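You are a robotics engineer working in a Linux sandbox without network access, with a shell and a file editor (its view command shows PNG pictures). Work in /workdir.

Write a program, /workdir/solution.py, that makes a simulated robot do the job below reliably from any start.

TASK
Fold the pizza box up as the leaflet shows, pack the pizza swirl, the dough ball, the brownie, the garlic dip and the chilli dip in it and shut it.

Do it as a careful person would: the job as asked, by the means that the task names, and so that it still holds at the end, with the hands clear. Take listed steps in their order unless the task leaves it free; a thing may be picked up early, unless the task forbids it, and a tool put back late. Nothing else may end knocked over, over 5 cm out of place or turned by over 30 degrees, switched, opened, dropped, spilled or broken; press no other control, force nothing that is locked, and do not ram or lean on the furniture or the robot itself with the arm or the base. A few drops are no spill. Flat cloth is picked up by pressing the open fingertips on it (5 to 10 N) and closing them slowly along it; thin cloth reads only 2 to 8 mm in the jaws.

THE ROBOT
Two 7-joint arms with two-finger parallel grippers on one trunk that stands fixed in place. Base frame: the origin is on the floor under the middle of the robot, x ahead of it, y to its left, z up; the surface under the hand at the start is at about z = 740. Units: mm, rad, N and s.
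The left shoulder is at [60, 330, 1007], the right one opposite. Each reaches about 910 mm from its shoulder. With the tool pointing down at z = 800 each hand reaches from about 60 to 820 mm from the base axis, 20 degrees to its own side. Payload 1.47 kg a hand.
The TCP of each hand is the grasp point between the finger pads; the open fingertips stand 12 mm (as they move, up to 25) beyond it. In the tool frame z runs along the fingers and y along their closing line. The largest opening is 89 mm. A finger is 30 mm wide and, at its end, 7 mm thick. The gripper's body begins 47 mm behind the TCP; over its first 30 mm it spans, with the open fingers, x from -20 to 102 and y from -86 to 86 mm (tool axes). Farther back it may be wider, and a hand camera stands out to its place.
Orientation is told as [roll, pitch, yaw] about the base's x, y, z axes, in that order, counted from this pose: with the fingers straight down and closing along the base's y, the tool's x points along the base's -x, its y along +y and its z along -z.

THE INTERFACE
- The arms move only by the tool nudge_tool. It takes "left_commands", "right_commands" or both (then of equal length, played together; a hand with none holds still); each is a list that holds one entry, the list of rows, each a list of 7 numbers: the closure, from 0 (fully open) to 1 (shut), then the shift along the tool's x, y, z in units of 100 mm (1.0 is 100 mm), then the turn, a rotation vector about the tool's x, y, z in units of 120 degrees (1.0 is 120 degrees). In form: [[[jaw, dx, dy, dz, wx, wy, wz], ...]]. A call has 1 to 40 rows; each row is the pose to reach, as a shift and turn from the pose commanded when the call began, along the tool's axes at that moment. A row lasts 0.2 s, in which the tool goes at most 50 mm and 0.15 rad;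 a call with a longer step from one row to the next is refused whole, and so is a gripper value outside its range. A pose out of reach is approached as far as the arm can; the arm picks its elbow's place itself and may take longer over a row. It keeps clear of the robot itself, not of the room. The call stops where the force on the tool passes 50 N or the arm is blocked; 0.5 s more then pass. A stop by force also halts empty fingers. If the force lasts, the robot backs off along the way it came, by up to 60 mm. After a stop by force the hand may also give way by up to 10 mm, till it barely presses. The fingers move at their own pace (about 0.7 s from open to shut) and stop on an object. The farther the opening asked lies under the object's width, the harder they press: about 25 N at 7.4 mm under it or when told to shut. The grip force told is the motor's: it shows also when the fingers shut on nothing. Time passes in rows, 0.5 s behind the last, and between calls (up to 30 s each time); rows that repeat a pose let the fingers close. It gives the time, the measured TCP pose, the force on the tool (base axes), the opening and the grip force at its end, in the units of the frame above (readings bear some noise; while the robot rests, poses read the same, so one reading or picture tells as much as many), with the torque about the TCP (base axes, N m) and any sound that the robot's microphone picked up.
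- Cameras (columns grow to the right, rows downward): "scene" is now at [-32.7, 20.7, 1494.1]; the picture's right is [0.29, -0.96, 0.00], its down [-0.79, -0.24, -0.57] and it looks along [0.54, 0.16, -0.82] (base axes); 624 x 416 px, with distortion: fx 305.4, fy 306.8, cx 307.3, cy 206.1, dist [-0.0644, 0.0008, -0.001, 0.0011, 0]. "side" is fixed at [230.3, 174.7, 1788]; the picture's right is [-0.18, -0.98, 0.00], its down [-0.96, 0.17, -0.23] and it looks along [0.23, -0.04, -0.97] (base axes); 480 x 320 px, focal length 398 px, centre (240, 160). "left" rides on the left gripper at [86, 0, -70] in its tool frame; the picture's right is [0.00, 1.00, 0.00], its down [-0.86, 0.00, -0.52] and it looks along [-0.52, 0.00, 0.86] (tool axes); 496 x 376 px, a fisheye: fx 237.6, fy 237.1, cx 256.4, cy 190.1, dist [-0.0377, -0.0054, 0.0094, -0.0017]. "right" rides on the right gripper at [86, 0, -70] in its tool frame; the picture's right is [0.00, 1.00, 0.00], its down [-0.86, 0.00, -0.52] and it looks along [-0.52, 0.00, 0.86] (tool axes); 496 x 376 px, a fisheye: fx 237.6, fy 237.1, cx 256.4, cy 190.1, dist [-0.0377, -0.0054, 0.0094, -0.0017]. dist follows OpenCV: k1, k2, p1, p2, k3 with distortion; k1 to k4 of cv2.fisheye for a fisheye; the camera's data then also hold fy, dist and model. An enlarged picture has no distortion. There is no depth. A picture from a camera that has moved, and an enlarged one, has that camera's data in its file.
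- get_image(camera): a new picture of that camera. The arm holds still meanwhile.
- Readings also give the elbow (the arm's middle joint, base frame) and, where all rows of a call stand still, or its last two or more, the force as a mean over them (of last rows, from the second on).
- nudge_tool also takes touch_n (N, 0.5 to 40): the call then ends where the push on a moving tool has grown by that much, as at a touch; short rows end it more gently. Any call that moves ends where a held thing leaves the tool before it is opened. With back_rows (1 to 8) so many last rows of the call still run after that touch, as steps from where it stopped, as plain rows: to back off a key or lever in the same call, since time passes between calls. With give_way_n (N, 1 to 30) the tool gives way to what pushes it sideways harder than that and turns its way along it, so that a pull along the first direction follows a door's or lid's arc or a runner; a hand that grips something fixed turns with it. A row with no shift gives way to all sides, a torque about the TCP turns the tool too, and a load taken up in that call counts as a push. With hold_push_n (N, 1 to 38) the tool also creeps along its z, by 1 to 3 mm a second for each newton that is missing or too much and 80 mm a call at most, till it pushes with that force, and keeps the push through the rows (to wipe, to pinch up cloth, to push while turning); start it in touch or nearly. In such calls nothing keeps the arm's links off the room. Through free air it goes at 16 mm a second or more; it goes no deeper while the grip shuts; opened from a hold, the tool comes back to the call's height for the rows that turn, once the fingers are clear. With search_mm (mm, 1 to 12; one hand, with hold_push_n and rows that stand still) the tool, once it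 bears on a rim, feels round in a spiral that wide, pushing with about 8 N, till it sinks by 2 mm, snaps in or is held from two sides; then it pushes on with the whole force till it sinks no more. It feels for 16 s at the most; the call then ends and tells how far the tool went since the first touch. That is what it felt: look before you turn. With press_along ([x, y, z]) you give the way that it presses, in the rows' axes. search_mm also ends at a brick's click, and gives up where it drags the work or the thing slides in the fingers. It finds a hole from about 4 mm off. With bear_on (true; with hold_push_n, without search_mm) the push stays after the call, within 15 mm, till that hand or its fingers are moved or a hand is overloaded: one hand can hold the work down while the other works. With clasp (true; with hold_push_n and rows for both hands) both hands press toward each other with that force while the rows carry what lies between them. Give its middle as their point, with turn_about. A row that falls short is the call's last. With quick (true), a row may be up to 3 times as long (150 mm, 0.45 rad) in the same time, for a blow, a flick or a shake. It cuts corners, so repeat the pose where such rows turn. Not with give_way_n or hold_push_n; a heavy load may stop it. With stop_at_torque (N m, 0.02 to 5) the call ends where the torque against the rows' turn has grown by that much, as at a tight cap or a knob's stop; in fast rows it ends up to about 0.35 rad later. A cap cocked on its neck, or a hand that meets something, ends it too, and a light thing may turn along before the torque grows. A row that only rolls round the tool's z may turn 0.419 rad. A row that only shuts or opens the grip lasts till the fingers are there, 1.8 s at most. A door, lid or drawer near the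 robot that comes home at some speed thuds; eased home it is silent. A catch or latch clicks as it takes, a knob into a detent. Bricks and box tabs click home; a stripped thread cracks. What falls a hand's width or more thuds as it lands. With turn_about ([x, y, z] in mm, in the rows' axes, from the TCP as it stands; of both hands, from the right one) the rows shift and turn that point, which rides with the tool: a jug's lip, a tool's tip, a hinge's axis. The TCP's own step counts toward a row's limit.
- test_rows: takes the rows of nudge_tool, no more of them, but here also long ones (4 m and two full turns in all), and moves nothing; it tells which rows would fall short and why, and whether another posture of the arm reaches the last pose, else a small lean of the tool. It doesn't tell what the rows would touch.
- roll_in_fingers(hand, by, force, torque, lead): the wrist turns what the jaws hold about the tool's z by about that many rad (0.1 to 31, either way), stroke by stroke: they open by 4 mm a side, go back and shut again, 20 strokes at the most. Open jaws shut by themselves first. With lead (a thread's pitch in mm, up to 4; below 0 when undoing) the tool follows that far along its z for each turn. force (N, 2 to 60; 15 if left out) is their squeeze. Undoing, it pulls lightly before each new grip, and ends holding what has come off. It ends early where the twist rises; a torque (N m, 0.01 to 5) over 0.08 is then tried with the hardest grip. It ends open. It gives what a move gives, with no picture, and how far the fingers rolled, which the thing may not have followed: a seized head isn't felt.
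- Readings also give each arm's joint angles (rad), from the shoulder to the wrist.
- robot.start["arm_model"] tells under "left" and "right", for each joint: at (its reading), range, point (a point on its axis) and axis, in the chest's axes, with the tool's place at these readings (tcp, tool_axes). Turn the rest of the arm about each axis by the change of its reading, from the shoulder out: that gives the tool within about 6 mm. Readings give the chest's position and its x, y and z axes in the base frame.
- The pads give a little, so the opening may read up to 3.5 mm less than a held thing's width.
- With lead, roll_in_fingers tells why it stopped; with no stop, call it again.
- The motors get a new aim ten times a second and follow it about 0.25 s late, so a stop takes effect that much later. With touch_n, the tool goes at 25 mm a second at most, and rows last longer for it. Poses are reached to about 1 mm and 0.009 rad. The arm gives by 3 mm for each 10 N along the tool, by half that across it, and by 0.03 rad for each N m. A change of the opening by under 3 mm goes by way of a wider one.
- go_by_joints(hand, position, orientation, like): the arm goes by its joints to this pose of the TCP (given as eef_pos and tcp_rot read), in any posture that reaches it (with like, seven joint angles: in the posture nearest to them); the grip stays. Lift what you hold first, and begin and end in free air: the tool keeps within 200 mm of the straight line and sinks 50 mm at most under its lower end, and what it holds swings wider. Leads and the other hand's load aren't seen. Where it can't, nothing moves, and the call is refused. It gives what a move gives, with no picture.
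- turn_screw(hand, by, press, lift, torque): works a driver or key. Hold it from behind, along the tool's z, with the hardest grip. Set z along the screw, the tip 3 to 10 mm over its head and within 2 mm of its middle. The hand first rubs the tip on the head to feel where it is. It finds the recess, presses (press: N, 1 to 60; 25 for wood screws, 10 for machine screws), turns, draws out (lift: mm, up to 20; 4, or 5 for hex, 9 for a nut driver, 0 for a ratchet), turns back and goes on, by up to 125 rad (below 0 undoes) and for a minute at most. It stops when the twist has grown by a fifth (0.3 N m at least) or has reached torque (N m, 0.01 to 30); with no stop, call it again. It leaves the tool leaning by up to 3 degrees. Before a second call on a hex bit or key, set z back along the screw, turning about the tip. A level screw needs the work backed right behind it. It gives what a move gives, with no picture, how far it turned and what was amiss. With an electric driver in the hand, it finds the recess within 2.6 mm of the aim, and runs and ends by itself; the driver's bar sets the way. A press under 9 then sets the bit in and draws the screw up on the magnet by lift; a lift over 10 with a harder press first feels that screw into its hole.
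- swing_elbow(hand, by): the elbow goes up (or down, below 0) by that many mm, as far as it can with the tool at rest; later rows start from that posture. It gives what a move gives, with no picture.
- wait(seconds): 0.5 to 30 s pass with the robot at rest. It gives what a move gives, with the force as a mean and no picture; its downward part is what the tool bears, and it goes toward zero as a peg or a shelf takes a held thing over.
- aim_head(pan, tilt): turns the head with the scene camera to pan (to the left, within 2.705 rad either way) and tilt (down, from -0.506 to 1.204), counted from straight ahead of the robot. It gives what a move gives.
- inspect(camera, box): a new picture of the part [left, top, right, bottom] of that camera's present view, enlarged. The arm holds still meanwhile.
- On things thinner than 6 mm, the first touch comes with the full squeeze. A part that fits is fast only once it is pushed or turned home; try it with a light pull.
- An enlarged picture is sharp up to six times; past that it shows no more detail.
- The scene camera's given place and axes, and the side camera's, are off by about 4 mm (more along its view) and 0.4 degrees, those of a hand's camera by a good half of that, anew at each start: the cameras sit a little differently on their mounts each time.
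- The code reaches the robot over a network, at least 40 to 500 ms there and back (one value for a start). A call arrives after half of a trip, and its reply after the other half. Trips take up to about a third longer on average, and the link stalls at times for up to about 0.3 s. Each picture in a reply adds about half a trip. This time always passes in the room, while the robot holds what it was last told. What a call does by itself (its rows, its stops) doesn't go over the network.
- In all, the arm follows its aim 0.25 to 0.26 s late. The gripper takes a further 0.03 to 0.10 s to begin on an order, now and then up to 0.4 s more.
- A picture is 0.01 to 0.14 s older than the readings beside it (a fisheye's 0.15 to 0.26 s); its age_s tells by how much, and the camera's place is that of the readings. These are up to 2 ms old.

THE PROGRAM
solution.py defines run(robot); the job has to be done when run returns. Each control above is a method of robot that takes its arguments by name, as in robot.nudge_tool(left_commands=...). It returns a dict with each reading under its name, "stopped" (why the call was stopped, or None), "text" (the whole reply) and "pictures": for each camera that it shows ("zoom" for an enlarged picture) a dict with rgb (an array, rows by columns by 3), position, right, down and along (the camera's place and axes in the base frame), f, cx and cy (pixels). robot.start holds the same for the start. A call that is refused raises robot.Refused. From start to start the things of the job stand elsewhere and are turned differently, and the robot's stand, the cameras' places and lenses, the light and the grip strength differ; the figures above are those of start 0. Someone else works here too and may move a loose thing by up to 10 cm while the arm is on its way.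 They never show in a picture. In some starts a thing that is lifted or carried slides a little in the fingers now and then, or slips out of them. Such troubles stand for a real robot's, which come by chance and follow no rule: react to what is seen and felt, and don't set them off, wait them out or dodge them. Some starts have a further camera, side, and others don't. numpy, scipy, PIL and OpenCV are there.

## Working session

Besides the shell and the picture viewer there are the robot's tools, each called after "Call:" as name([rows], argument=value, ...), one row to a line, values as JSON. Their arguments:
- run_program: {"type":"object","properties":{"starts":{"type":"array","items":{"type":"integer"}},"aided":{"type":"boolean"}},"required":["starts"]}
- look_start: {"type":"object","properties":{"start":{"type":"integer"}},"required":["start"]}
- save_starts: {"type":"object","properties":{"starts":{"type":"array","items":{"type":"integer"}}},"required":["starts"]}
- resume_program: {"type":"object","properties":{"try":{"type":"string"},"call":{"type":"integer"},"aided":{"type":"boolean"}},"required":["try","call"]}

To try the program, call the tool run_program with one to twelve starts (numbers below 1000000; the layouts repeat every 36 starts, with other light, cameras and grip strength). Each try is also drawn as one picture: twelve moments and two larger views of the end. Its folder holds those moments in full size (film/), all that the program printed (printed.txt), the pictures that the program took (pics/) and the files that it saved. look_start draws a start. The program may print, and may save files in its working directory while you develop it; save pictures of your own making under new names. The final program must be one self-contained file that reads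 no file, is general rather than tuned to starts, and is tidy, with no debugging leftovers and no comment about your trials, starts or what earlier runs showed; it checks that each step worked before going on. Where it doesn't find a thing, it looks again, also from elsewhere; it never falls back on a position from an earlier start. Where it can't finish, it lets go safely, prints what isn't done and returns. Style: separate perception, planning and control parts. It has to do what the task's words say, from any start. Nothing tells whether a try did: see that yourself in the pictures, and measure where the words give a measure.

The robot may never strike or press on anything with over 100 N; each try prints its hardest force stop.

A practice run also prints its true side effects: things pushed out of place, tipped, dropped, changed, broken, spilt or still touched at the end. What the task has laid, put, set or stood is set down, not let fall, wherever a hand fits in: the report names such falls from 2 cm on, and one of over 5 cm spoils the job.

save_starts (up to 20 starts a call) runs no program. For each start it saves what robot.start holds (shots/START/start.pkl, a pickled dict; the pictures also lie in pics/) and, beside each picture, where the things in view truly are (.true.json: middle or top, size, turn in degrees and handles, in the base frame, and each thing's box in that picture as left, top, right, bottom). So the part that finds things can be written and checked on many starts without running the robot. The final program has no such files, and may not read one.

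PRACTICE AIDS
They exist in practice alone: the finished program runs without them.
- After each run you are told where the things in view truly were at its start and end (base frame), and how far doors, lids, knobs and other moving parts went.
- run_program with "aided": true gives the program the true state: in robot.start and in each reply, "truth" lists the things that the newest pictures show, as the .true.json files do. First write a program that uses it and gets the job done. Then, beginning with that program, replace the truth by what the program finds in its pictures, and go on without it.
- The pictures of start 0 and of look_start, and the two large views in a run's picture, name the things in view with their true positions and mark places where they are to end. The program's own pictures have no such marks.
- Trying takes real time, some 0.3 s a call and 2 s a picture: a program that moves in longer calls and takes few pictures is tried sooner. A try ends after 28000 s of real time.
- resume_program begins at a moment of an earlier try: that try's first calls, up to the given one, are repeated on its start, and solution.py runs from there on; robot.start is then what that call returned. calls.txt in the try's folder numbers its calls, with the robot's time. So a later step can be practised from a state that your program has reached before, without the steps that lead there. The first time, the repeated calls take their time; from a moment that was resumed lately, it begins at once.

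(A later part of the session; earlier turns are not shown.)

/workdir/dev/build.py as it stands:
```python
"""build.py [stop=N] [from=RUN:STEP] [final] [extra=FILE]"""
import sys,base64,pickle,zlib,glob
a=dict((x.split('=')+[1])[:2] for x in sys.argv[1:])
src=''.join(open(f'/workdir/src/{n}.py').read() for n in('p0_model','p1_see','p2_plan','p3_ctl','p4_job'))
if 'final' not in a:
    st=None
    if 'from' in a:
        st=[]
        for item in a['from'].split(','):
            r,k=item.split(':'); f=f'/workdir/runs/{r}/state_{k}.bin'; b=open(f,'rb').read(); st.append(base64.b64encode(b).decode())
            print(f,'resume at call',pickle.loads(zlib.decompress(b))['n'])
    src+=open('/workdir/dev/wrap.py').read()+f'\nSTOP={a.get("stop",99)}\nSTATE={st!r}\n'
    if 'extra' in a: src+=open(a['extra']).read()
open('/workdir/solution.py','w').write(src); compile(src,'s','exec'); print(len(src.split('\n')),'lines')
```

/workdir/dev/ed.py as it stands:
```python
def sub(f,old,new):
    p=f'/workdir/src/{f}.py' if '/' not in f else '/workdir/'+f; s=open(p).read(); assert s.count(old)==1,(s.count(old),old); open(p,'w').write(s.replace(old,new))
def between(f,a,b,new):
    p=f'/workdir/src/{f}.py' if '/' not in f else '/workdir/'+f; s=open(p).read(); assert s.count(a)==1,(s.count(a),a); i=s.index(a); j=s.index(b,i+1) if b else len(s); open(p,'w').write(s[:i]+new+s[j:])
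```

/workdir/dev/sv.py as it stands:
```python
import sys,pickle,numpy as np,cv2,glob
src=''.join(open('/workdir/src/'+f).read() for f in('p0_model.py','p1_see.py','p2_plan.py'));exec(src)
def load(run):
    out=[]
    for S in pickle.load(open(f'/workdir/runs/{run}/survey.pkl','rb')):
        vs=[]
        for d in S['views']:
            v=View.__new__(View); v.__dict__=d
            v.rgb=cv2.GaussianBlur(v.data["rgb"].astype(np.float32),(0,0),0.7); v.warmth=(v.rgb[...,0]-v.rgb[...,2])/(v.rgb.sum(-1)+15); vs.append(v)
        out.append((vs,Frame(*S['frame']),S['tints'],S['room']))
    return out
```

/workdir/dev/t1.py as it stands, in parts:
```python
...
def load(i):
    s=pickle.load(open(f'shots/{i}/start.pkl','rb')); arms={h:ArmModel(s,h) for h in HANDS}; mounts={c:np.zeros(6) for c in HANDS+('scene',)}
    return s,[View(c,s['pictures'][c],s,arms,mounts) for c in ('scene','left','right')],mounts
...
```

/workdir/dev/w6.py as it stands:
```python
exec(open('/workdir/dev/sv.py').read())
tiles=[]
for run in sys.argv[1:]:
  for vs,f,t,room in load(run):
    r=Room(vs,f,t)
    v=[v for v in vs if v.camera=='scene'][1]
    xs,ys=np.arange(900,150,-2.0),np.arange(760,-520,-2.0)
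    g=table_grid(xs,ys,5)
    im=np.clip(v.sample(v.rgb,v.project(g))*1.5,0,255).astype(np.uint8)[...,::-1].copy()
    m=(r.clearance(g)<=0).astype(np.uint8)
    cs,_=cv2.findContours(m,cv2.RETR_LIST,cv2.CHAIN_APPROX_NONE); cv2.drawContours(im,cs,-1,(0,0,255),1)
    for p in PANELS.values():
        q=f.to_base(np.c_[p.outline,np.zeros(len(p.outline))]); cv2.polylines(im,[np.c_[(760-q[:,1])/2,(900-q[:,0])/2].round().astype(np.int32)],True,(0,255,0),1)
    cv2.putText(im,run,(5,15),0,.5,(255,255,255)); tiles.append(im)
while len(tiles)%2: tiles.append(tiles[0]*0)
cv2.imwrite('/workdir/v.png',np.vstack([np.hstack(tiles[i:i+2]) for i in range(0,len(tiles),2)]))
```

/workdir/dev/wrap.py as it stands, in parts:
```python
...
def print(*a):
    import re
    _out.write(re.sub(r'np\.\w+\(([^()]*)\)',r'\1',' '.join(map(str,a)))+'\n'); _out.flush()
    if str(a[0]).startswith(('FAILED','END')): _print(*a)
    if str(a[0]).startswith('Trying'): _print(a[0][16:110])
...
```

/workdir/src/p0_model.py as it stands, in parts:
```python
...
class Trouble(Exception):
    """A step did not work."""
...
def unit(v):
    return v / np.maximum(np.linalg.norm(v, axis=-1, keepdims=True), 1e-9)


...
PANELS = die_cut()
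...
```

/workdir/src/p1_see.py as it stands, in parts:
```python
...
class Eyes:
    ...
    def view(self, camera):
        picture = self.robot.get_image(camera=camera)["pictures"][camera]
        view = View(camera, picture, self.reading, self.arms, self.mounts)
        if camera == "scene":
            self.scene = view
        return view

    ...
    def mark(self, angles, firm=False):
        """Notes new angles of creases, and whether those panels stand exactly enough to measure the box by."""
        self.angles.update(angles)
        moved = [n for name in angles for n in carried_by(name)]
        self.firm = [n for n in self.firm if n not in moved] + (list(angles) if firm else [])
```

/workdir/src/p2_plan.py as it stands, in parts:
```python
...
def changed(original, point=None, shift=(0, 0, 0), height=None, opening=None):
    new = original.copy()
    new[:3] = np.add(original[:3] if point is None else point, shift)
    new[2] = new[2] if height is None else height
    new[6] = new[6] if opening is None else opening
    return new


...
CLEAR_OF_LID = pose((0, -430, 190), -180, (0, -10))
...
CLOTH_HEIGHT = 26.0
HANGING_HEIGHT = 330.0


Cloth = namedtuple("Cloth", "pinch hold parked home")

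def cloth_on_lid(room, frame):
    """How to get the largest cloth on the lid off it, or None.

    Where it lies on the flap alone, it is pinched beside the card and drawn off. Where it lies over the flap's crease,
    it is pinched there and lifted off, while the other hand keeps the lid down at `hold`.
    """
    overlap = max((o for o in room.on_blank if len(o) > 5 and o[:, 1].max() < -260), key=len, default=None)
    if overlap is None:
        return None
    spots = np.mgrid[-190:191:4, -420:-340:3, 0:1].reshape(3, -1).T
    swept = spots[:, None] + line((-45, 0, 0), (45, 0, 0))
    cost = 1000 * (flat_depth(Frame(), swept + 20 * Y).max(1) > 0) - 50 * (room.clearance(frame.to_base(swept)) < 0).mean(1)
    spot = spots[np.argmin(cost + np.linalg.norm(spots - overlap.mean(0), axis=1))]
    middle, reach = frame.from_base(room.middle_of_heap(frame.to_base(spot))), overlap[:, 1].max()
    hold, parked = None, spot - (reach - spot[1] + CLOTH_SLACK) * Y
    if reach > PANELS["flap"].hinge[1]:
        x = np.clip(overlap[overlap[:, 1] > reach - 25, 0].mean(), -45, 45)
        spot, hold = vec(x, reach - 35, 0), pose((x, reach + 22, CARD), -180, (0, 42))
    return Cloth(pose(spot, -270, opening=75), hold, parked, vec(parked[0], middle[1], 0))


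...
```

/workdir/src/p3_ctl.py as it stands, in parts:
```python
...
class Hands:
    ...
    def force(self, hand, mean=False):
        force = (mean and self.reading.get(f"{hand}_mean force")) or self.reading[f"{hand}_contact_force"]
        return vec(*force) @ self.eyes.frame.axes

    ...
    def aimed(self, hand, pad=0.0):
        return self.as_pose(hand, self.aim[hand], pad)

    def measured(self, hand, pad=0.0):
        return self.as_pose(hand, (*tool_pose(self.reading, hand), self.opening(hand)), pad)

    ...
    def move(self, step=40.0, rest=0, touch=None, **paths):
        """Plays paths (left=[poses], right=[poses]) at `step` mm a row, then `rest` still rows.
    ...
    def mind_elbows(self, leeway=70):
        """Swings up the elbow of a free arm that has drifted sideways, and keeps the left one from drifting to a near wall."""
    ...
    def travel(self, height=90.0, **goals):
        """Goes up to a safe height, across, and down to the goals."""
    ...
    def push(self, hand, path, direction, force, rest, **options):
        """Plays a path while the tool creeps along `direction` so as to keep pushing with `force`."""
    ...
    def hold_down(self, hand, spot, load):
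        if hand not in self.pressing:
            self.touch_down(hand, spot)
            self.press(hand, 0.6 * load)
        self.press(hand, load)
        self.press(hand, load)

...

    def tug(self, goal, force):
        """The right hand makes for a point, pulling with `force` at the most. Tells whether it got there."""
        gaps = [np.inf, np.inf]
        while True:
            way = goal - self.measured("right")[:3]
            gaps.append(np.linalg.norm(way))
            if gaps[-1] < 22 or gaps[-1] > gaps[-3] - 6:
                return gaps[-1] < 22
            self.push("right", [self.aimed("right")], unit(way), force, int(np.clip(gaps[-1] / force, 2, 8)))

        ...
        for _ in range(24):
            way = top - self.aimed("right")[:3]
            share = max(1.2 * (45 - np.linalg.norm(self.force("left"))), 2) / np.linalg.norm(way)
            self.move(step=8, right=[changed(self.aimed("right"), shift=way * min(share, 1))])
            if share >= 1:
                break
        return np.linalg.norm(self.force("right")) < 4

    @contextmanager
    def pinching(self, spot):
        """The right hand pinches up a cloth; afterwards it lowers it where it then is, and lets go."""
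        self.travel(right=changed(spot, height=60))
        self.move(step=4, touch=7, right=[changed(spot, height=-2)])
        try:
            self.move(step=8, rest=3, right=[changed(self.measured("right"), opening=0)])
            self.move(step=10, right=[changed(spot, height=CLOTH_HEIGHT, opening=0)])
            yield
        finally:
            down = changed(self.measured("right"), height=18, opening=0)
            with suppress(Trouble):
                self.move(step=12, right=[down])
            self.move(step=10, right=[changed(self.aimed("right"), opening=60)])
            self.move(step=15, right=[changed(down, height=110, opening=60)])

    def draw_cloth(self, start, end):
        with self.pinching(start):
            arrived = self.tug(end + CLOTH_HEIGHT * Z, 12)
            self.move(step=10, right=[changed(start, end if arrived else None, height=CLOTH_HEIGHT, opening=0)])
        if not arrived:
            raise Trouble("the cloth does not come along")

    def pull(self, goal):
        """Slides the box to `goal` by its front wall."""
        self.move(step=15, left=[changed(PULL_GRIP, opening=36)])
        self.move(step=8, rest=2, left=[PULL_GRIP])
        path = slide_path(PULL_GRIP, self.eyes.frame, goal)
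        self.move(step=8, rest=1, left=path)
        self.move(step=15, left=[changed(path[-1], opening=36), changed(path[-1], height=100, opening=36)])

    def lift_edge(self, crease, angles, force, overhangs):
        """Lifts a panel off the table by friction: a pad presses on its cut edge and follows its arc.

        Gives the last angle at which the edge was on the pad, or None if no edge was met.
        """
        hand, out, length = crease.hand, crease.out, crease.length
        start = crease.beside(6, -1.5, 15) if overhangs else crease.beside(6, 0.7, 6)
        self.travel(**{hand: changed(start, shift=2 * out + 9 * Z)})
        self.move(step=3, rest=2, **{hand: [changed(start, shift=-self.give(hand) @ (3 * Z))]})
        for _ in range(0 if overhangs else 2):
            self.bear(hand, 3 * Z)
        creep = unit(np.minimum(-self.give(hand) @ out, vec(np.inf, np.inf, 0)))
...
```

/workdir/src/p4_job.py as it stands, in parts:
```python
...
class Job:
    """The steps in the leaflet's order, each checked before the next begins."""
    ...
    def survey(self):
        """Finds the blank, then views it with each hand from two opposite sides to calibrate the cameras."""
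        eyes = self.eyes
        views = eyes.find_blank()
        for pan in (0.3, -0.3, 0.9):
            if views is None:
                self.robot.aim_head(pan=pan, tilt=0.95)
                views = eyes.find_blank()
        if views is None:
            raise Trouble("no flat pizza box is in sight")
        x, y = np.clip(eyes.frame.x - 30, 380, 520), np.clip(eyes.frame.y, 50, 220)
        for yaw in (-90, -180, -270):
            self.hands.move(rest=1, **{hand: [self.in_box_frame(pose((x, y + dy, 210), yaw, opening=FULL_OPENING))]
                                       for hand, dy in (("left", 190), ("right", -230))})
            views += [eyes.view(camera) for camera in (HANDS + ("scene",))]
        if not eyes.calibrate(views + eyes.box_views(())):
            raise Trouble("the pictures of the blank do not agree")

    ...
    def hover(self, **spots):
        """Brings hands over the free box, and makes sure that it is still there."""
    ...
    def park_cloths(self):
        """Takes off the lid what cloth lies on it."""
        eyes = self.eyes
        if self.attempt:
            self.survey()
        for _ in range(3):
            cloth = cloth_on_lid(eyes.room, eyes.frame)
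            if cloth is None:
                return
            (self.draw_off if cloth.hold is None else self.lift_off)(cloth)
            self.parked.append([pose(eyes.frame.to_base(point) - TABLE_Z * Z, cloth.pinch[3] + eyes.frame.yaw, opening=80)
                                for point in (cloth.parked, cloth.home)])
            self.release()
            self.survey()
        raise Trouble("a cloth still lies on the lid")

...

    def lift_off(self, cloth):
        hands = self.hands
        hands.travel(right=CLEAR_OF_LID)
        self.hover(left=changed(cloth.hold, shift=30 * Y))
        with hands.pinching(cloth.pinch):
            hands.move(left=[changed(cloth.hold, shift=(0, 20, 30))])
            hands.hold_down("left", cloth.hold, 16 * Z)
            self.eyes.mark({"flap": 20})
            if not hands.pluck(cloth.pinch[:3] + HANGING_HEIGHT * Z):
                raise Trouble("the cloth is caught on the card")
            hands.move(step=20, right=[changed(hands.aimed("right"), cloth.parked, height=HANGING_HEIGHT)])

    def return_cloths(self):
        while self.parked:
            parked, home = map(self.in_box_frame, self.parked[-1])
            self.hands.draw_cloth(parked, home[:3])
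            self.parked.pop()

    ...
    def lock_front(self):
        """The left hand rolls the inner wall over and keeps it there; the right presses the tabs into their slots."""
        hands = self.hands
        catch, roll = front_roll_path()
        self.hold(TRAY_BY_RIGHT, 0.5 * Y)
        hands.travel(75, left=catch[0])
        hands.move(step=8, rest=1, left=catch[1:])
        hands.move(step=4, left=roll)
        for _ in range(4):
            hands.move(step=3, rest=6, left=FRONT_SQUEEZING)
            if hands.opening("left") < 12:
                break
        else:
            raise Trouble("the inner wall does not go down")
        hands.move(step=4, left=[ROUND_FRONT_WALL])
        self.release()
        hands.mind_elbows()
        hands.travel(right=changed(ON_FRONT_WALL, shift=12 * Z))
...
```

```bash
cd /workdir && for r in runs/079*; do echo $r; cat $r/out.txt | grep -v "look#\|^==" | cut -c1-260 | sed 's/array//g'; grep "pluck" $r/calls_log.txt | sed -E 's/ y-[0-9]+ l\[[^]]*\]//g; s/ e-?[0-9]+,-?[0-9]+,[0-9]+//g; s/ +/ /g; s/t=[0-9]+ [^|]*//' | cut -c1-170; done
```

```text
runs/079_start13
   survey True [413.3  50.5 -13.1] (602.0, 188.0, [257, 26]) {}
Cloth(pinch=([  28.4, -354. ,    0. , -270. ,    0. ,    0. ,   75. ,    0. ]), hold=([  28.4, -297. ,    3. , -180. ,    0. ,   42. ,    0. ,    0. ]), parked=([  26., -579.,    0.]), home=([  26. , -416.8,    0. ]))
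  PIC start {} k2=1
   !! 22 t_off>hover>travel>mind_elbows right hand out of reach, approached as far as the arm can: row 1
   pluck [  28.4 -354.   330. ] True [  28.5 -354.3  329.8] [ 0.2 -0.1 -0.4] 3.4
   survey True [415.7  49.5 -12.6] (600.0, 188.0, [42]) {'yellow cloth': [310, -572, 758], 'red-striped towel': [490, -321, 758]}
   !! 70 t_off>hover>travel>mind_elbows right hand out of reach, approached as far as the arm can: row 1
   pluck [  45.  -331.7  330. ] True [  44.4 -330.8  328.9] [ 0.4 -0.2  1.1] 0.0
   survey True [409.9  50.2 -12.6] (602.0, 188.0, [33]) {'yellow cloth': [310, -572, 758], 'red-striped towel': [487, -320, 757]}
   !! 118 t_off>hover>travel>mind_elbows left hand out of reach, approached as far as the arm can: row 1
   pluck [  45.  -336.3  330. ] True [  44.5 -336.1  330.7] [0.5 0.9 0. ] 0.1
   !! 155 park_cloths>park_cloths>survey the left forearm leant on something, up to 7 N
   !! 159 park_cloths>park_cloths>survey the left forearm leant on something, up to 76 N
FAILED call 159 Trouble('stopped in row 3 (left hand): the arm was blocked (forearm on something outside); the commanded pose is now the measured one') @ perform:1485 > park_cloths:2003 > park_cloths:1595 > survey:1522 > move:1187 k3=13 Fw=2 Nw=1
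   !! 163 back_out>mind_elbows left hand out of reach, approached as far as the arm can: row 1
   !! 164 back_out>mind_elbows right hand out of reach, approached as far as the arm can: row 1
35 | L(still) n0 [ 26.9 -300.8 12.1] w0.1 F[-2.2 -2.4 22.5] | R n5 [ 24.5 -354.5 53.4] w3.4 F[ 2.4 4.4 -15.7] k2=3 k3=12 Nw=1
36 | L(still) n0 [ 27.5 -304.9 21.2] w0.1 F[-4.5 -3.8 34.9] | R n4 [ 23.1 -354.3 80.4] w3.4 F[ 2.8 6.5 -27.1] k2=7 k3=28 Nw=1
37 | L(still) n0 [ 28.2 -294.6 6.1] w0.1 F[ 0.1 1.6 15.1] | R n2 [ 28.5 -355.2 105.7] w3.4 F[-0.6 1.1 0.4] k3=25 Fw=3 Nw=1
38 | L(still) n0 [ 28.2 -294.8 6.1] w0.1 F[-0.3 1.4 14.2] | R n5 [ 27. -355. 133.7] w3.4 F[ 0.9 0.3 -0.6] k3=25 Fw=3 Nw=1
39 | L(still) n0 [ 28.2 -294.8 6. ] w0.1 F[-1.3 4.1 17.4] | R n5 [ 27.9 -354.2 170.8] w3.4 F[-0.5 -0. 0.4] k3=25 Fw=3 Nw=1
40 | L(still) n0 [ 28.3 -294.9 6.1] w0.1 F[ 1.6 0.9 13. ] | R n5 [ 28.1 -354.9 202.6] w3.4 F[ 0.3 0.5 -0.6] k3=25 Fw=3 Nw=1
41 | L(still) n0 [ 28.2 -294.9 6. ] w0.1 F[-0.1 1.3 13.8] | R n5 [ 29. -353.7 240.8] w3.4 F[-0. -0.7 -0.2] k3=25 Fw=3 Nw=1
42 | L(still) n0 [ 28.2 -294.9 6. ] w0.1 F[-0.1 1.9 14.3] | R n5 [ 28.3 -354.3 279. ] w3.4 F[-0.2 -0.1 0. ] k3=25 Fw=3 Nw=1
43 | L(still) n0 [ 28.2 -294.9 6. ] w0.1 F[ 0.4 1.4 14.6] | R n5 [ 27.8 -354.1 314.6] w3.4 F[-0.2 -0. 0.9] k3=25 Fw=3 Nw=1
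44 | L(still) n0 [ 28.2 -294.9 6. ] w0.1 F[ 0.8 0.6 14.1] | R n2 [ 28.5 -354.3 329.8] w3.4 F[ 0.2 -0.1 -0.4] k3=25 Fw=3 Nw=1
84 | L(still) n0 [ 45.5 -274.3 5.9] w0.1 F[-0.6 -0.5 16.9] | R n5 [ 43.8 -333.1 60.7] w0.0 F[ 0.5 -0.1 -1. ] k3=18 Fw=2 Nw=1
85 | L(still) n0 [ 45.5 -274.3 5.9] w0.1 F[-0.7 -0.4 15.2] | R n5 [ 44.1 -332.1 94. ] w0.0 F[-1. 0.1 -0.4] k3=18 Fw=2 Nw=1
86 | L(still) n0 [ 45.5 -274.3 5.9] w0.1 F[-1.1 -0.6 16.7] | R n5 [ 44.4 -331.4 130.3] w0.0 F[-0.1 -0.3 1. ] k3=18 Fw=2 Nw=1
87 | L(still) n0 [ 45.5 -274.3 5.9] w0.1 F[-0.1 0.2 16.6] | R n5 [ 44.3 -330.2 164. ] w0.0 F[ 1.1 0. -0.3] k3=18 Fw=2 Nw=1
88 | L(still) n0 [ 45.5 -274.3 5.9] w0.1 F[-1. 0.2 17.3] | R n5 [ 45.3 -332.5 196.8] w0.0 F[ 0. -0.2 0.4] k3=18 Fw=2 Nw=1
89 | L(still) n0 [ 45.5 -274.3 5.9] w0.1 F[-1. -0. 16.5] | R n5 [ 45. -332. 230.5] w0.0 F[0.2 1. 1. ] k3=18 Fw=2 Nw=1
90 | L(still) n0 [ 45.5 -274.3 5.9] w0.1 F[ 0.1 -0.7 16.4] | R n5 [ 45.4 -332.3 266.2] w0.0 F[-0. 0.1 -1. ] k3=18 Fw=2 Nw=1
91 | L(still) n0 [ 45.5 -274.3 5.9] w0.1 F[ 0.5 -0.7 15.9] | R n5 [ 45.2 -331.1 299.8] w0.0 F[0.1 0. 0. ] k3=18 Fw=2 Nw=1
92 | L(still) n0 [ 45.5 -274.3 5.9] w0.1 F[-1.3 -0.3 17.5] | R n4 [ 44.4 -330.8 328.9] w0.0 F[ 0.4 -0.2 1.1] k3=18 Fw=2 Nw=1
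132 | L(still) n0 [ 46. -279.2 5.7] w0.1 F[ 1.1 -1. 14.9] | R n5 [ 43.2 -335.9 51.1] w0.1 F[0.4 0.4 0.8] k3=13 Fw=3 Nw=1
133 | L(still) n0 [ 45.9 -279.2 5.7] w0.1 F[ 1.5 0.2 14.9] | R n5 [ 42.7 -336. 86.2] w0.1 F[ 0.2 0.7 -0.6] k3=13 Fw=3 Nw=1
134 | L(still) n0 [ 45.9 -279.1 5.7] w0.1 F[ 1.5 -1.8 14.7] | R n5 [ 43.5 -337. 123.1] w0.1 F[0.3 0.5 0.3] k3=13 Fw=3 Nw=1
135 | L(still) n0 [ 45.9 -279.1 5.7] w0.1 F[ 1.4 -0.2 15.1] | R n5 [ 44.7 -335.7 159.2] w0.1 F[-0.5 0.2 0.7] k3=13 Fw=3 Nw=1
136 | L(still) n0 [ 45.9 -279.1 5.7] w0.1 F[ 1.8 -0.2 15. ] | R n5 [ 43.7 -336.6 194.5] w0.1 F[ 0.2 -0.3 -0.3] k3=13 Fw=3 Nw=1
137 | L(still) n0 [ 45.9 -279.1 5.7] w0.1 F[ 1. -0.8 15.7] | R n5 [ 44.8 -337.5 230.1] w0.1 F[ 0.3 -0.6 0.4] k3=13 Fw=3 Nw=1
138 | L(still) n0 [ 45.9 -279.1 5.7] w0.1 F[ 1.7 0.8 14.6] | R n5 [ 44.1 -336.8 265.3] w0.1 F[-0.3 0.1 -1.2] k3=13 Fw=3 Nw=1
139 | L(still) n0 [ 45.8 -279.1 5.7] w0.1 F[ 1. -1.7 14.2] | R n5 [ 44.4 -336.3 302.4] w0.1 F[-0.1 0.1 -1.1] k3=13 Fw=3 Nw=1
140 | L(still) n0 [ 45.8 -279.1 5.7] w0.1 F[ 1.7 -1.1 15.1] | R n4 [ 44.5 -336.1 330.7] w0.1 F[0.5 0.9 0. ] k3=13 Fw=3 Nw=1
runs/079_start32
   survey True [482.5 163.2  -3. ] (702.0, 192.0, [15, 463]) {}
Cloth(pinch=([  45. , -318.2,    0. , -270. ,    0. ,    0. ,   75. ,    0. ]), hold=([  45. , -261.2,    3. , -180. ,    0. ,   42. ,    0. ,    0. ]), parked=([  42. , -614.8,    0. ]), home=([  42. , -404.9,    0. ]))
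  PIC start {} 
   pluck [  45.  -318.2  330. ] False [  39.8 -319.4  208.6] [  0.    0.  -27.1] 2.4
FAILED call 61 Trouble('the cloth is caught on the card') @ perform:1485 > park_cloths:2003 > park_cloths:1591 > lift_off:1611 k2=1 k3=14
35 | L(still) n0 [ 46.8 -263.1 24.6] w0.3 F[-6.6 2.7 34.1] | R n5 [ 42.6 -319.8 52.7] w3.1 F[ 3.6 2.5 -22.7] k2=11 k3=2
36 | L(still) n0 [ 47. -264.6 29.2] w0.3 F[-8.8 4. 41. ] | R n2 [ 41.8 -319.9 62.2] w3.1 F[ 5.8 0.6 -26.8] k2=14 k3=2
37 | L(still) n0 [ 47. -264.6 29.5] w0.3 F[-9.6 4.4 42.6] | R n1 [ 42. -321.1 65.4] w3.1 F[ 7. 0.4 -25.4] k2=14
38 | L(still) n0 [ 46.9 -264.6 29.4] w0.3 F[-7.4 4.1 42.4] | R n1 [ 41.5 -321.7 72.3] w3.1 F[ 4.5 -0.1 -27.6] k2=14 k3=-12
39 | L(still) n0 [ 47.3 -264.8 29.8] w0.3 F[-8.4 4. 42.6] | R n1 [ 40.8 -320.6 76.3] w3.1 F[ 4.4 1.6 -27.5] k2=14 k3=-13
40 | L(still) n0 [ 47.5 -264.9 30.1] w0.3 F[-7.7 3.9 42.2] | R n1 [ 40.5 -320.8 77.9] w3.1 F[ 5.7 1.2 -27.4] k2=14 k3=-13
41 | L(still) n0 [ 47.6 -265. 30.2] w0.3 F[-8.1 4.8 42. ] | R n1 [ 41. -320.9 80.6] w3.0 F[ 4.4 0.8 -27.7] k2=14 k3=-13
42 | L(still) n0 [ 47.2 -261. 18.3] w0.3 F[ 0.6 -0.3 19.7] | R n1 [ 43.5 -322.7 90.2] w3.0 F[ -0.6 -5.4 -12.6] k2=8 k3=48
43 | L(still) n0 [ 47.1 -263.2 20.3] w0.3 F[-2.3 -0.6 27.4] | R n4 [ 42.5 -318.7 116.2] w3.2 F[ 1.9 2.6 -19.5] k2=9 k3=14
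44 | L(still) n0 [ 47.7 -264.9 25. ] w0.3 F[-3.3 0.8 33.2] | R n3 [ 40.7 -319.2 134.9] w3.2 F[ 2.6 2.4 -23.6] k2=11 k3=14
45 | L(still) n0 [ 48.5 -264.9 28.6] w0.3 F[-4.6 1.8 37.9] | R n2 [ 39.9 -319.7 145.3] w2.5 F[ 3.5 1.7 -27.7] k2=13 k3=14
46 | L(still) n0 [ 49.4 -265.1 30.7] w0.3 F[-4.7 1.5 41.3] | R n2 [ 39.9 -320.2 154.8] w2.5 F[ 2.1 1. -27.6] k2=15 k3=12
47 | L(still) n0 [ 49.3 -265.3 29.8] w0.3 F[-4.9 1.7 40.7] | R n1 [ 40.2 -319.1 160.1] w2.5 F[ 1.3 0.7 -26.7] k2=14 k3=12
48 | L(still) n0 [ 49.5 -265.1 30.8] w0.3 F[-5.2 1.6 41. ] | R n1 [ 39.9 -318.8 163.7] w2.5 F[ 2.6 0.6 -27.7] k2=15 k3=12
49 | L(still) n0 [ 49.5 -265. 31.2] w0.3 F[-5.9 2.5 42.2] | R n1 [ 39.5 -319.8 167.6] w2.5 F[ 1.9 1.5 -28.4] k2=15 k3=12
50 | L(still) n0 [ 49.3 -265.8 27.2] w0.3 F[-2.4 0.5 36.2] | R n1 [ 41.2 -318.9 174.2] w2.4 F[ 1.9 1.1 -23.9] k2=13 k3=10
51 | L(still) n0 [ 49.6 -265.2 30.3] w0.3 F[-4.3 1.5 42. ] | R n2 [ 39.5 -319.6 181.7] w2.4 F[ 2.1 1.6 -28.1] k2=15 k3=9
52 | L(still) n0 [ 49.6 -265.1 31.5] w0.3 F[-5.2 2.5 41.4] | R n1 [ 39.2 -319.5 184.5] w2.4 F[ 2.7 0.9 -28.8] k2=15 k3=9
53 | L(still) n0 [ 49.7 -265.2 31.7] w0.3 F[-6.3 2. 43.3] | R n1 [ 38.9 -320.1 188.1] w2.4 F[ 2.6 1.1 -28.6] k2=15 k3=13
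54 | L(still) n0 [ 50.2 -265.3 32. ] w0.3 F[-4.2 1.1 43.3] | R n1 [ 39.2 -319.9 189.6] w2.4 F[ 1.4 1.5 -29.8] k2=15 k3=13
55 | L(still) n0 [ 50.7 -265.2 30.5] w0.3 F[-2.4 0.5 37.9] | R n1 [ 40.3 -320.4 194.8] w2.4 F[ -1. -0.7 -23.7] k2=15 k3=9
56 | L(still) n0 [ 50.8 -264.7 31.7] w0.3 F[-3.9 2.6 42.1] | R n2 [ 39.1 -319.5 202.1] w2.4 F[ 0.1 -0.8 -27.1] k2=15 k3=10
57 | L(still) n0 [ 50.9 -264.7 31.9] w0.3 F[-4.3 2.6 42.1] | R n1 [ 39.6 -319.6 205.2] w2.4 F[ 0.3 -1.1 -25.3] k2=15 k3=10
58 | L(still) n0 [ 50.9 -264.6 32.1] w0.3 F[-4.2 2.7 41.8] | R n1 [ 39.8 -319.4 208.6] w2.4 F[ 0. 0. -27.1] k2=16 k3=10
runs/079_start68
   !! 1 perform>mind_elbows left hand out of reach, approached as far as the arm can: row 1
   survey True [482.  161.9  -3. ] (700.0, 188.0, [25, 466]) {}
Cloth(pinch=([  45. , -320.9,    0. , -270. ,    0. ,    0. ,   75. ,    0. ]), hold=([  45. , -263.9,    3. , -180. ,    0. ,   42. ,    0. ,    0. ]), parked=([  42. , -612.1,    0. ]), home=([  42. , -401.7,    0. ]))
  PIC start {} 
FAILED call 46 Trouble('stopped in row 2 (left hand): the force on the tool passed its limit at 50 N (the readings are from after the stop); the commanded pose is now the measured one') @ perform:1485 > park_cloths:2003 > park_cloths:1591 > lift_off:1610 > plu
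35 | L(still) n0 [ 46. -264.9 23.1] w0.1 F[-7.4 4.9 37.5] | R n5 [ 42.9 -323.4 52.4] w3.3 F[ 3.5 -0.5 -24.5] k2=9 k3=14
36 | L(still) n0 [ 46.1 -264.6 23.7] w0.1 F[-6.5 4.4 36.9] | R n1 [ 42.3 -325.9 58.4] w3.3 F[ 3.9 -3.2 -24.8] k2=10 k3=12
37 | L(still) n0 [ 43.7 -262.2 7.1] w0.1 F[-0.9 -0. 12.6] | R n2 [ 44.8 -321. 75.4] w3.3 F[ 1. 0.4 -9.4] k3=27
38 | L(still) n0 [ 44.3 -264.2 10.5] w0.1 F[-0.8 -1.7 17.2] | R n5 [ 46.1 -319.4 123.6] w2.4 F[ 0.2 0.6 -4.9] k2=3 k3=19
39 | L(still) n0 [ 45.6 -262.7 11.2] w0.1 F[-1.7 0.5 18.4] | R n5 [ 44.9 -321.1 152.1] w2.3 F[ 1.2 0.6 -11. ] k2=3 k3=10
40 | L(still) n0 [ 46.1 -266. 21.7] w0.1 F[-4.2 1.1 34.8] | R n4 [ 42.1 -321.9 177.3] w2.5 F[ 3.7 1.5 -23.1] k2=9 k3=9
41 | L(still) n0 [ 46.6 -266.5 21. ] w0.1 F[-4.8 0.4 32.9] | R n2 [ 41.7 -323.1 190.9] w2.5 F[ 1.2 0.4 -21.9] k2=8 k3=12
42 | L(still) n0 [ 47.3 -266. 24.8] w0.1 F[-5.3 3.3 37.8] | R n2 [ 41.5 -322.4 201.2] w2.5 F[ 1.1 -0. -25.7] k2=10 k3=12
43 | L(still) n0 [ 42.7 -260.9 6.2] w0.1 F[-0.1 -0.1 1.8] | R n2 [ 46.2 -320.3 227.6] w2.0 F[-0.7 -0.4 -0.6] k3=26 Fw=1
```

```bash
cd /workdir && grep -v "pluck\|pinching\|bear\|touch_down" runs/079_start13/calls_log.txt | sed -E 's/ +/ /g; s/t=[0-9]+ //; s/F\[[^]]*\]//g; s/ k[23]=.*//' | cut -c1-220 | tail -52; python dev/w6.py 079_start13
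```

```text
22 rm>park_cloths>park_cloths>lift_off>hover>travel>mind_elbows
 ! right hand out of reach, approached as far as the arm can: row 1
 look#25 [413. 50.1 -13.1] moved [-0.3 -0.4 -0. ] err [ 0. -0.9 -0.1] tilt 0
 ! stopped in row 16 (right hand): the force on the tool changed by as much as was asked; the commanded pose now lies on the row's line, as far along as the tool got
30 perform>park_cloths>park_cloths>lift_off | L n2 [ 28. -277.3 33.1] y-180 l[ 0. 42.] w0.1  e242,208,1207 k1=2
 ! stopped in row 4 (left hand): the force on the tool changed by as much as was asked; the commanded pose now lies on the row's line, as far along as the tool got
45 perform>park_cloths>park_cloths>lift_off | L(still) n0 [ 28.1 -294.9 6. ] y-180 l[-1. 43.] w0.1  e254,191,1182 | R n12 [ 26.4 -579.8 330.1] y-270 l[0. 0.] w3.4  e-40,-282,1281
49 perform>park_cloths>park_cloths>release>let_go | L n5 [ 28.3 -295.1 17. ] y-180 l[-0. 42.] w0.1  e247,190,1190
50 perform>park_cloths>park_cloths>release | L n2 [ 29.1 -295.5 95.8] y-180 l[-0. 42.] w0.1  e210,210,1232
54 perform>park_cloths>park_cloths>survey | L n19 [-44.9 49.9 179.9] y-105 l[ 0. 11.] w65.2  e30,332,1303 | R n19 [ 18.3 -325.3 183. ] y-130 l[ 0. -0.] w80.8  e-33,-366,1286
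55 perform>park_cloths>park_cloths>survey | L n8 [-68. 178.9 209.6] y-78 l[0. 0.] w88.9  e-16,335,1294 | R n8 [ 19.4 -232.6 210.1] y-78 l[-0. 0.] w88.4  e14,-365,1301
59 perform>park_cloths>park_cloths>survey | L n14 [-70.5 179. 211.9] y-168 l[-0. -0.] w88.9  e-11,368,1294 | R n14 [ 20. -229.7 210.8] y-168 l[ 0. -0.] w88.4  e9,-345,1298
63 perform>park_cloths>park_cloths>survey | L n14 [-70.3 179.4 210.4] y-258 l[-0. 1.] w88.9  e2,407,1289 | R n14 [ 19.2 -231.7 208.5] y-258 l[-0. 0.] w88.4  e-3,-321,1296
68 perform>park_cloths>park_cloths>lift_off>travel | R n14 [ -0.7 -430.5 188.1] y-180 l[ 0. -10.] w0.0  e-112,-383,1244
69 perform>park_cloths>park_cloths>lift_off>hover>travel | L n18 [ 46.6 -245.8 91.2] y-180 l[-0. 42.] w0.1  e168,184,1246
70 rm>park_cloths>park_cloths>lift_off>hover>travel>mind_elbows
 ! right hand out of reach, approached as far as the arm can: row 1
 look#73 [415.3 49. -12.6] moved [-0.4 -0.5 -0. ] err [-0.7 0. 0.4] tilt 0
 ! stopped in row 16 (right hand): the force on the tool changed by as much as was asked; the commanded pose now lies on the row's line, as far along as the tool got
 ! stopped in row 13 (right hand): the held thing left the tool; the commanded pose is now the measured one
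78 perform>park_cloths>park_cloths>lift_off | L n2 [ 46.4 -254.8 32.5] y-180 l[ 0. 42.] w0.1  e189,161,1215
 ! stopped in row 5 (left hand): the force on the tool changed by as much as was asked; the commanded pose now lies on the row's line, as far along as the tool got
93 perform>park_cloths>park_cloths>lift_off | L(still) n0 [ 45.5 -274.3 5.9] y-180 l[-0. 43.] w0.1  e199,146,1193 | R n10 [ 139.3 -494. 329.9] y-270 l[0. 0.] w0.0  e47,-313,1300
97 perform>park_cloths>park_cloths>release>let_go | L n5 [ 45.9 -272.5 16.2] y-180 l[ 0. 42.] w0.1  e195,151,1203
98 perform>park_cloths>park_cloths>release | L n2 [ 45.6 -273. 96. ] y-180 l[ 0. 42.] w0.1  e173,179,1237
102 perform>park_cloths>park_cloths>survey | L n19 [-39. 56.5 178.1] y-105 l[-0. 11.] w65.1  e47,374,1298 | R n19 [ 54.8 -301.6 182.2] y-129 l[0. 0.] w81.9  e-4,-316,1296
103 perform>park_cloths>park_cloths>survey | L n8 [-67.6 178.1 210.6] y-78 l[0. 0.] w89.0  e-1,395,1291 | R n8 [ 22.9 -231.9 211.4] y-78 l[ 0. -0.] w88.6  e-5,-333,1297
107 perform>park_cloths>park_cloths>survey | L n14 [-69.9 180.8 209.5] y-168 l[ 0. -0.] w89.0  e9,437,1276 | R n14 [ 20.3 -229.9 209.2] y-167 l[ 0. -0.] w88.6  e-18,-303,1289
111 perform>park_cloths>park_cloths>survey | L n14 [-69.3 178.1 209.4] y-258 l[0. 0.] w89.0  e45,500,1249 | R n14 [ 20.7 -230.1 208. ] y-258 l[-0. -0.] w88.6  e-33,-257,1280
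116 perform>park_cloths>park_cloths>lift_off>travel | R n14 [ 0.6 -429.9 189.7] y-180 l[ 0. -10.] w0.0  e-96,-308,1254
117 perform>park_cloths>park_cloths>lift_off>hover>travel | L n18 [ 45.8 -250.3 89. ] y-180 l[ 0. 42.] w0.1  e107,125,1218
118 rm>park_cloths>park_cloths>lift_off>hover>travel>mind_elbows
 ! left hand out of reach, approached as far as the arm can: row 1
 look#121 [409.6 49.7 -12.6] moved [-0.3 -0.5 0. ] err [-0.4 -0.3 0.4] tilt 0
 ! stopped in row 16 (right hand): the force on the tool changed by as much as was asked; the commanded pose now lies on the row's line, as far along as the tool got
 ! stopped in row 2 (right hand): the held thing left the tool; the commanded pose is now the measured one
126 perform>park_cloths>park_cloths>lift_off | L n2 [ 44.9 -258.7 33.9] y-180 l[ 0. 42.] w0.1  e142,126,1207
 ! stopped in row 5 (left hand): the force on the tool changed by as much as was asked; the commanded pose now lies on the row's line, as far along as the tool got
141 perform>park_cloths>park_cloths>lift_off | L(still) n0 [ 45.8 -279.1 5.7] y-180 l[-1. 43.] w0.1  e149,111,1190 | R n9 [ 138.5 -486.4 331.7] y-270 l[-0. 0.] w0.1  e38,-304,1302
145 perform>park_cloths>park_cloths>release>let_go | L n5 [ 46.1 -278. 15.5] y-180 l[ 0. 42.] w0.1  e150,112,1191
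146 perform>park_cloths>park_cloths>release | L n3 [ 45.7 -276.6 94.7] y-180 l[ 0. 42.] w0.1  e131,146,1229
150 perform>park_cloths>park_cloths>survey | L n19 [-37.4 54.9 179.3] y-106 l[ 0. 11.] w64.9  e69,403,1294 | R n19 [ 48.2 -301. 183.1] y-130 l[-0. 0.] w80.9  e-8,-320,1294
151 perform>park_cloths>park_cloths>survey | L n8 [-70.5 178.9 209.4] y-78 l[-0. 0.] w88.8  e8,439,1277 | R n8 [ 19.5 -232.5 210.6] y-78 l[ 0. -0.] w88.7  e-7,-335,1299
155 perform>park_cloths>park_cloths>survey | L n14 [-69.6 179.7 210.2] y-168 l[0. 0.] w88.8  e44,501,1247 | R n14 [ 18.9 -230.3 210.1] y-168 l[ 0. -0.] w88.7  e-13,-304,1293
 ! the left forearm leant on something, up to 7 N
159 perform>park_cloths>park_cloths>survey | L n13 [-65.4 184.5 212.4] y-178 l[-0. -1.] w88.8  e44,495,1252 | R n13 [ 18.9 -230.2 209.7] y-179 l[ 0. -0.] w88.7  e-16,-300,1294
 ! the left forearm leant on something, up to 76 N
 ! stopped in row 3 (left hand): the arm was blocked (forearm on something outside); the commanded pose is now the measured one
163 back_out>mind_elbows
 ! left hand out of reach, approached as far as the arm can: row 1
164 back_out>mind_elbows
 ! right hand out of reach, approached as far as the arm can: row 1
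```

View /workdir/v.png

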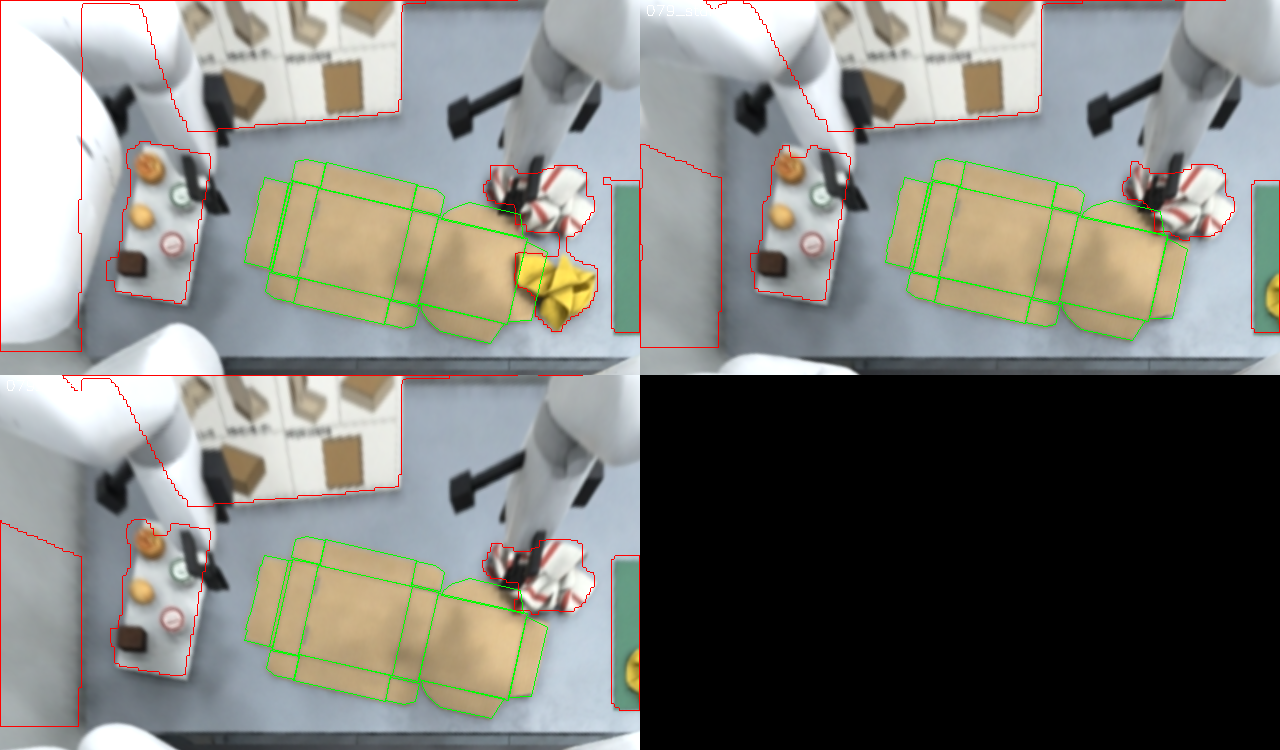

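```bash
cd /workdir && python - <<'EOF'
import pickle,glob,numpy as np
seen={}
for f in sorted(glob.glob('runs/07[2-4]*/survey.pkl')):
    s=pickle.load(open(f,'rb'))
    r=s[0]['room']
    if r and r.get('on_blank') is not None and len(r['on_blank']):
        try: print(f,int(f.split('start')[1].split('/')[0])%36,[(len(o),o[:,0].min().round(),o[:,0].max().round(),o[:,1].min().round(),o[:,1].max().round()) for o in r['on_blank']])
        except Exception as e: pass
EOF
cat > /tmp/ed1.py <<'EOF'
exec(open('/workdir/dev/ed.py').read())
between('p3_ctl','    def tug(self, goal, force):','    def pull(self, goal):','''    @contextmanager
    def pinching(self, spot, goal, home):
        """The right hand pinches up a cloth, and in the end lays it down at `goal` or, after a setback, at `home`."""
        self.travel(right=changed(spot, height=60))
        self.move(step=4, touch=7, right=[changed(spot, height=-2)])
        end = home
        try:
            self.move(step=8, rest=3, right=[changed(self.measured("right"), opening=0)])
            self.move(step=10, right=[changed(spot, height=CLOTH_HEIGHT, opening=0)])
            yield
            end = goal
        finally:
            with suppress(Trouble):
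                self.move(step=12, right=[changed(spot, end, height=CLOTH_HEIGHT - 6, opening=0)])
            self.move(step=10, right=[changed(self.aimed("right"), opening=60)])
            self.move(step=15, right=[changed(self.aimed("right"), height=110)])

    def draw_cloth(self, spot, goal, force=12):
        """The right hand draws a cloth along the table, pulling with `force` at the most."""
        with self.pinching(spot, goal, spot[:3]):
            gaps = [np.inf, np.inf]
            while np.linalg.norm(way := goal + CLOTH_HEIGHT * Z - self.measured("right")[:3]) > 22:
                gaps.append(np.linalg.norm(way))
                if gaps[-1] > gaps[-3] - 6:
                    raise Trouble("the cloth does not come along")
                self.push("right", [self.aimed("right")], unit(way), force, int(np.clip(gaps[-1] / force, 2, 8)))

    def pluck_cloth(self):
        """The right hand rises with a cloth that clings to the card, as fast as the load on the left hand allows."""
        while self.aimed("right")[2] < HANGING_HEIGHT and (load := np.linalg.norm(self.force("left"))) < 48:
            self.move(step=8, right=[changed(self.aimed("right"), shift=np.clip(1.2 * (45 - load), 2, 20) * Z)])
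        if np.linalg.norm(self.force("right")) > 4:
            raise Trouble("the cloth is caught on the card")

''')
between('p4_job','    def lift_off(self, cloth):','    def return_cloths','''    def lift_off(self, cloth):
        hands = self.hands
        hands.travel(right=CLEAR_OF_LID)
        self.hover(left=changed(cloth.hold, shift=30 * Y))
        with hands.pinching(cloth.pinch, cloth.parked, cloth.home):
            hands.move(left=[changed(cloth.hold, shift=(0, 20, 30))])
            hands.hold_down("left", cloth.hold, 16 * Z)
            self.eyes.mark({"flap": 20})
            hands.pluck_cloth()
            hands.move(step=20, right=[changed(hands.aimed("right"), cloth.parked, height=HANGING_HEIGHT)])

''')
sub('p4_job','''        for _ in range(3):
            cloth =''','''        for _ in range(4):
            cloth =''')
sub('p4_job','''        for yaw in (-90, -180, -270):
''','''        for yaw in (-90, -180, -270):
            self.hands.mind_elbows()
''')
sub('p2_plan','''if len(o) > 5 and o[:, 1].max() < -260)''','''if len(o) > 5 and o[:, 1].min() < -300)''')
sub('p2_plan','''    if reach > PANELS["flap"].hinge[1]:
''','''    if np.any((overlap[:, 1] > PANELS["flap"].hinge[1]) & (abs(overlap[:, 0]) < 80)):
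''')
sub('p2_plan','HANGING_HEIGHT = 330.0\n\n\n','HANGING_HEIGHT = 330.0\n\n')
EOF
python /tmp/ed1.py; cat > dev/x_cloth.py <<'EOF'

_col=cloth_on_lid
def cloth_on_lid(room,frame):
    c=_col(room,frame); print('  ',c); return c
_ret=Job.return_cloths
def return_cloths(self):
    _ret(self)
    for c in ('scene','right'): self.eyes.view(c)
    print('  cloths',{k:[round(x) for x in v['centre']] for k,v in self.robot.T.items() if 'cloth' in k or 'towel' in k})
Job.return_cloths=return_cloths
EOF
python dev/build.py extra=dev/x_cloth.py; grep -n "CLOTH_SLACK = " -B3 -A32 src/p2_plan.py
```

```text
runs/072_start0/survey.pkl 0 [(1, np.float64(69.0), np.float64(69.0), np.float64(-376.0), np.float64(-376.0))]
runs/072_start13/survey.pkl 13 [(259, np.float64(-26.0), np.float64(64.0), np.float64(-377.0), np.float64(-319.0)), (26, np.float64(106.0), np.float64(130.0), np.float64(-314.0), np.float64(-297.0))]
runs/072_start19/survey.pkl 19 [(18, np.float64(22.0), np.float64(46.0), np.float64(-375.0), np.float64(-367.0))]
runs/072_start21/survey.pkl 21 [(163, np.float64(-55.0), np.float64(56.0), np.float64(-377.0), np.float64(-346.0))]
runs/072_start27/survey.pkl 27 [(130, np.float64(-76.0), np.float64(18.0), np.float64(-377.0), np.float64(-343.0))]
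runs/072_start32/survey.pkl 32 [(15, np.float64(-85.0), np.float64(-72.0), np.float64(-359.0), np.float64(-328.0)), (463, np.float64(-17.0), np.float64(94.0), np.float64(-377.0), np.float64(-283.0))]
runs/073_start46/survey.pkl 10 [(1, np.float64(-20.0), np.float64(-20.0), np.float64(-377.0), np.float64(-377.0)), (5, np.float64(-11.0), np.float64(7.0), np.float64(-377.0), np.float64(-375.0))]
runs/074_start103/survey.pkl 31 [(6, np.float64(2.0), np.float64(22.0), np.float64(-374.0), np.float64(-374.0))]
runs/074_start93/survey.pkl 21 [(175, np.float64(-61.0), np.float64(55.0), np.float64(-377.0), np.float64(-345.0))]
runs/074_start98/survey.pkl 26 [(5, np.float64(-46.0), np.float64(-30.0), np.float64(-376.0), np.float64(-373.0)), (4, np.float64(7.0), np.float64(19.0), np.float64(-376.0), np.float64(-374.0)), (47, np.float64(27.0), np.float64(62.0), np.float64(-376.0), np.float64(-356.0))]
1983 lines
371-    return Frame(*origins[j, :2], yaws[i])
372-
373-
374:CLOTH_SLACK = 100.0
375-CLOTH_HEIGHT = 26.0
376-HANGING_HEIGHT = 330.0
377-
378-Cloth = namedtuple("Cloth", "pinch hold parked home")
379-
380-
381-def cloth_on_lid(room, frame):
382-    """How to get the largest cloth on the lid off it, or None.
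383-
384-    Where it lies on the flap alone, it is pinched beside the card and drawn off. Where it lies over the flap's crease,
385-    it is pinched there and lifted off, while the other hand keeps the lid down at `hold`.
386-    """
387-    overlap = max((o for o in room.on_blank if len(o) > 5 and o[:, 1].min() < -300), key=len, default=None)
388-    if overlap is None:
389-        return None
390-    spots = np.mgrid[-190:191:4, -420:-340:3, 0:1].reshape(3, -1).T
391-    swept = spots[:, None] + line((-45, 0, 0), (45, 0, 0))
392-    cost = 1000 * (flat_depth(Frame(), swept + 20 * Y).max(1) > 0) - 50 * (room.clearance(frame.to_base(swept)) < 0).mean(1)
393-    spot = spots[np.argmin(cost + np.linalg.norm(spots - overlap.mean(0), axis=1))]
394-    middle, reach = frame.from_base(room.middle_of_heap(frame.to_base(spot))), overlap[:, 1].max()
395-    hold, parked = None, spot - (reach - spot[1] + CLOTH_SLACK) * Y
396-    if np.any((overlap[:, 1] > PANELS["flap"].hinge[1]) & (abs(overlap[:, 0]) < 80)):
397-        x = np.clip(overlap[overlap[:, 1] > reach - 25, 0].mean(), -45, 45)
398-        spot, hold = vec(x, reach - 35, 0), pose((x, reach + 22, CARD), -180, (0, 42))
399-    return Cloth(pose(spot, -270, opening=75), hold, parked, vec(parked[0], middle[1], 0))
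400-
401-
402-def slide_path(grip, frame, goal, overshoot=0.0):
403-    """The poses of a hand that stays on its spot of the box while the box goes to the goal, and `overshoot` mm on."""
404-    path, gap = [], frame.gap(goal)
405-    for share in np.linspace(0, 1 + overshoot / gap, int(gap / 20) + 2)[1:]:
406-        swing = share * wrap(goal.yaw - frame.yaw)
```

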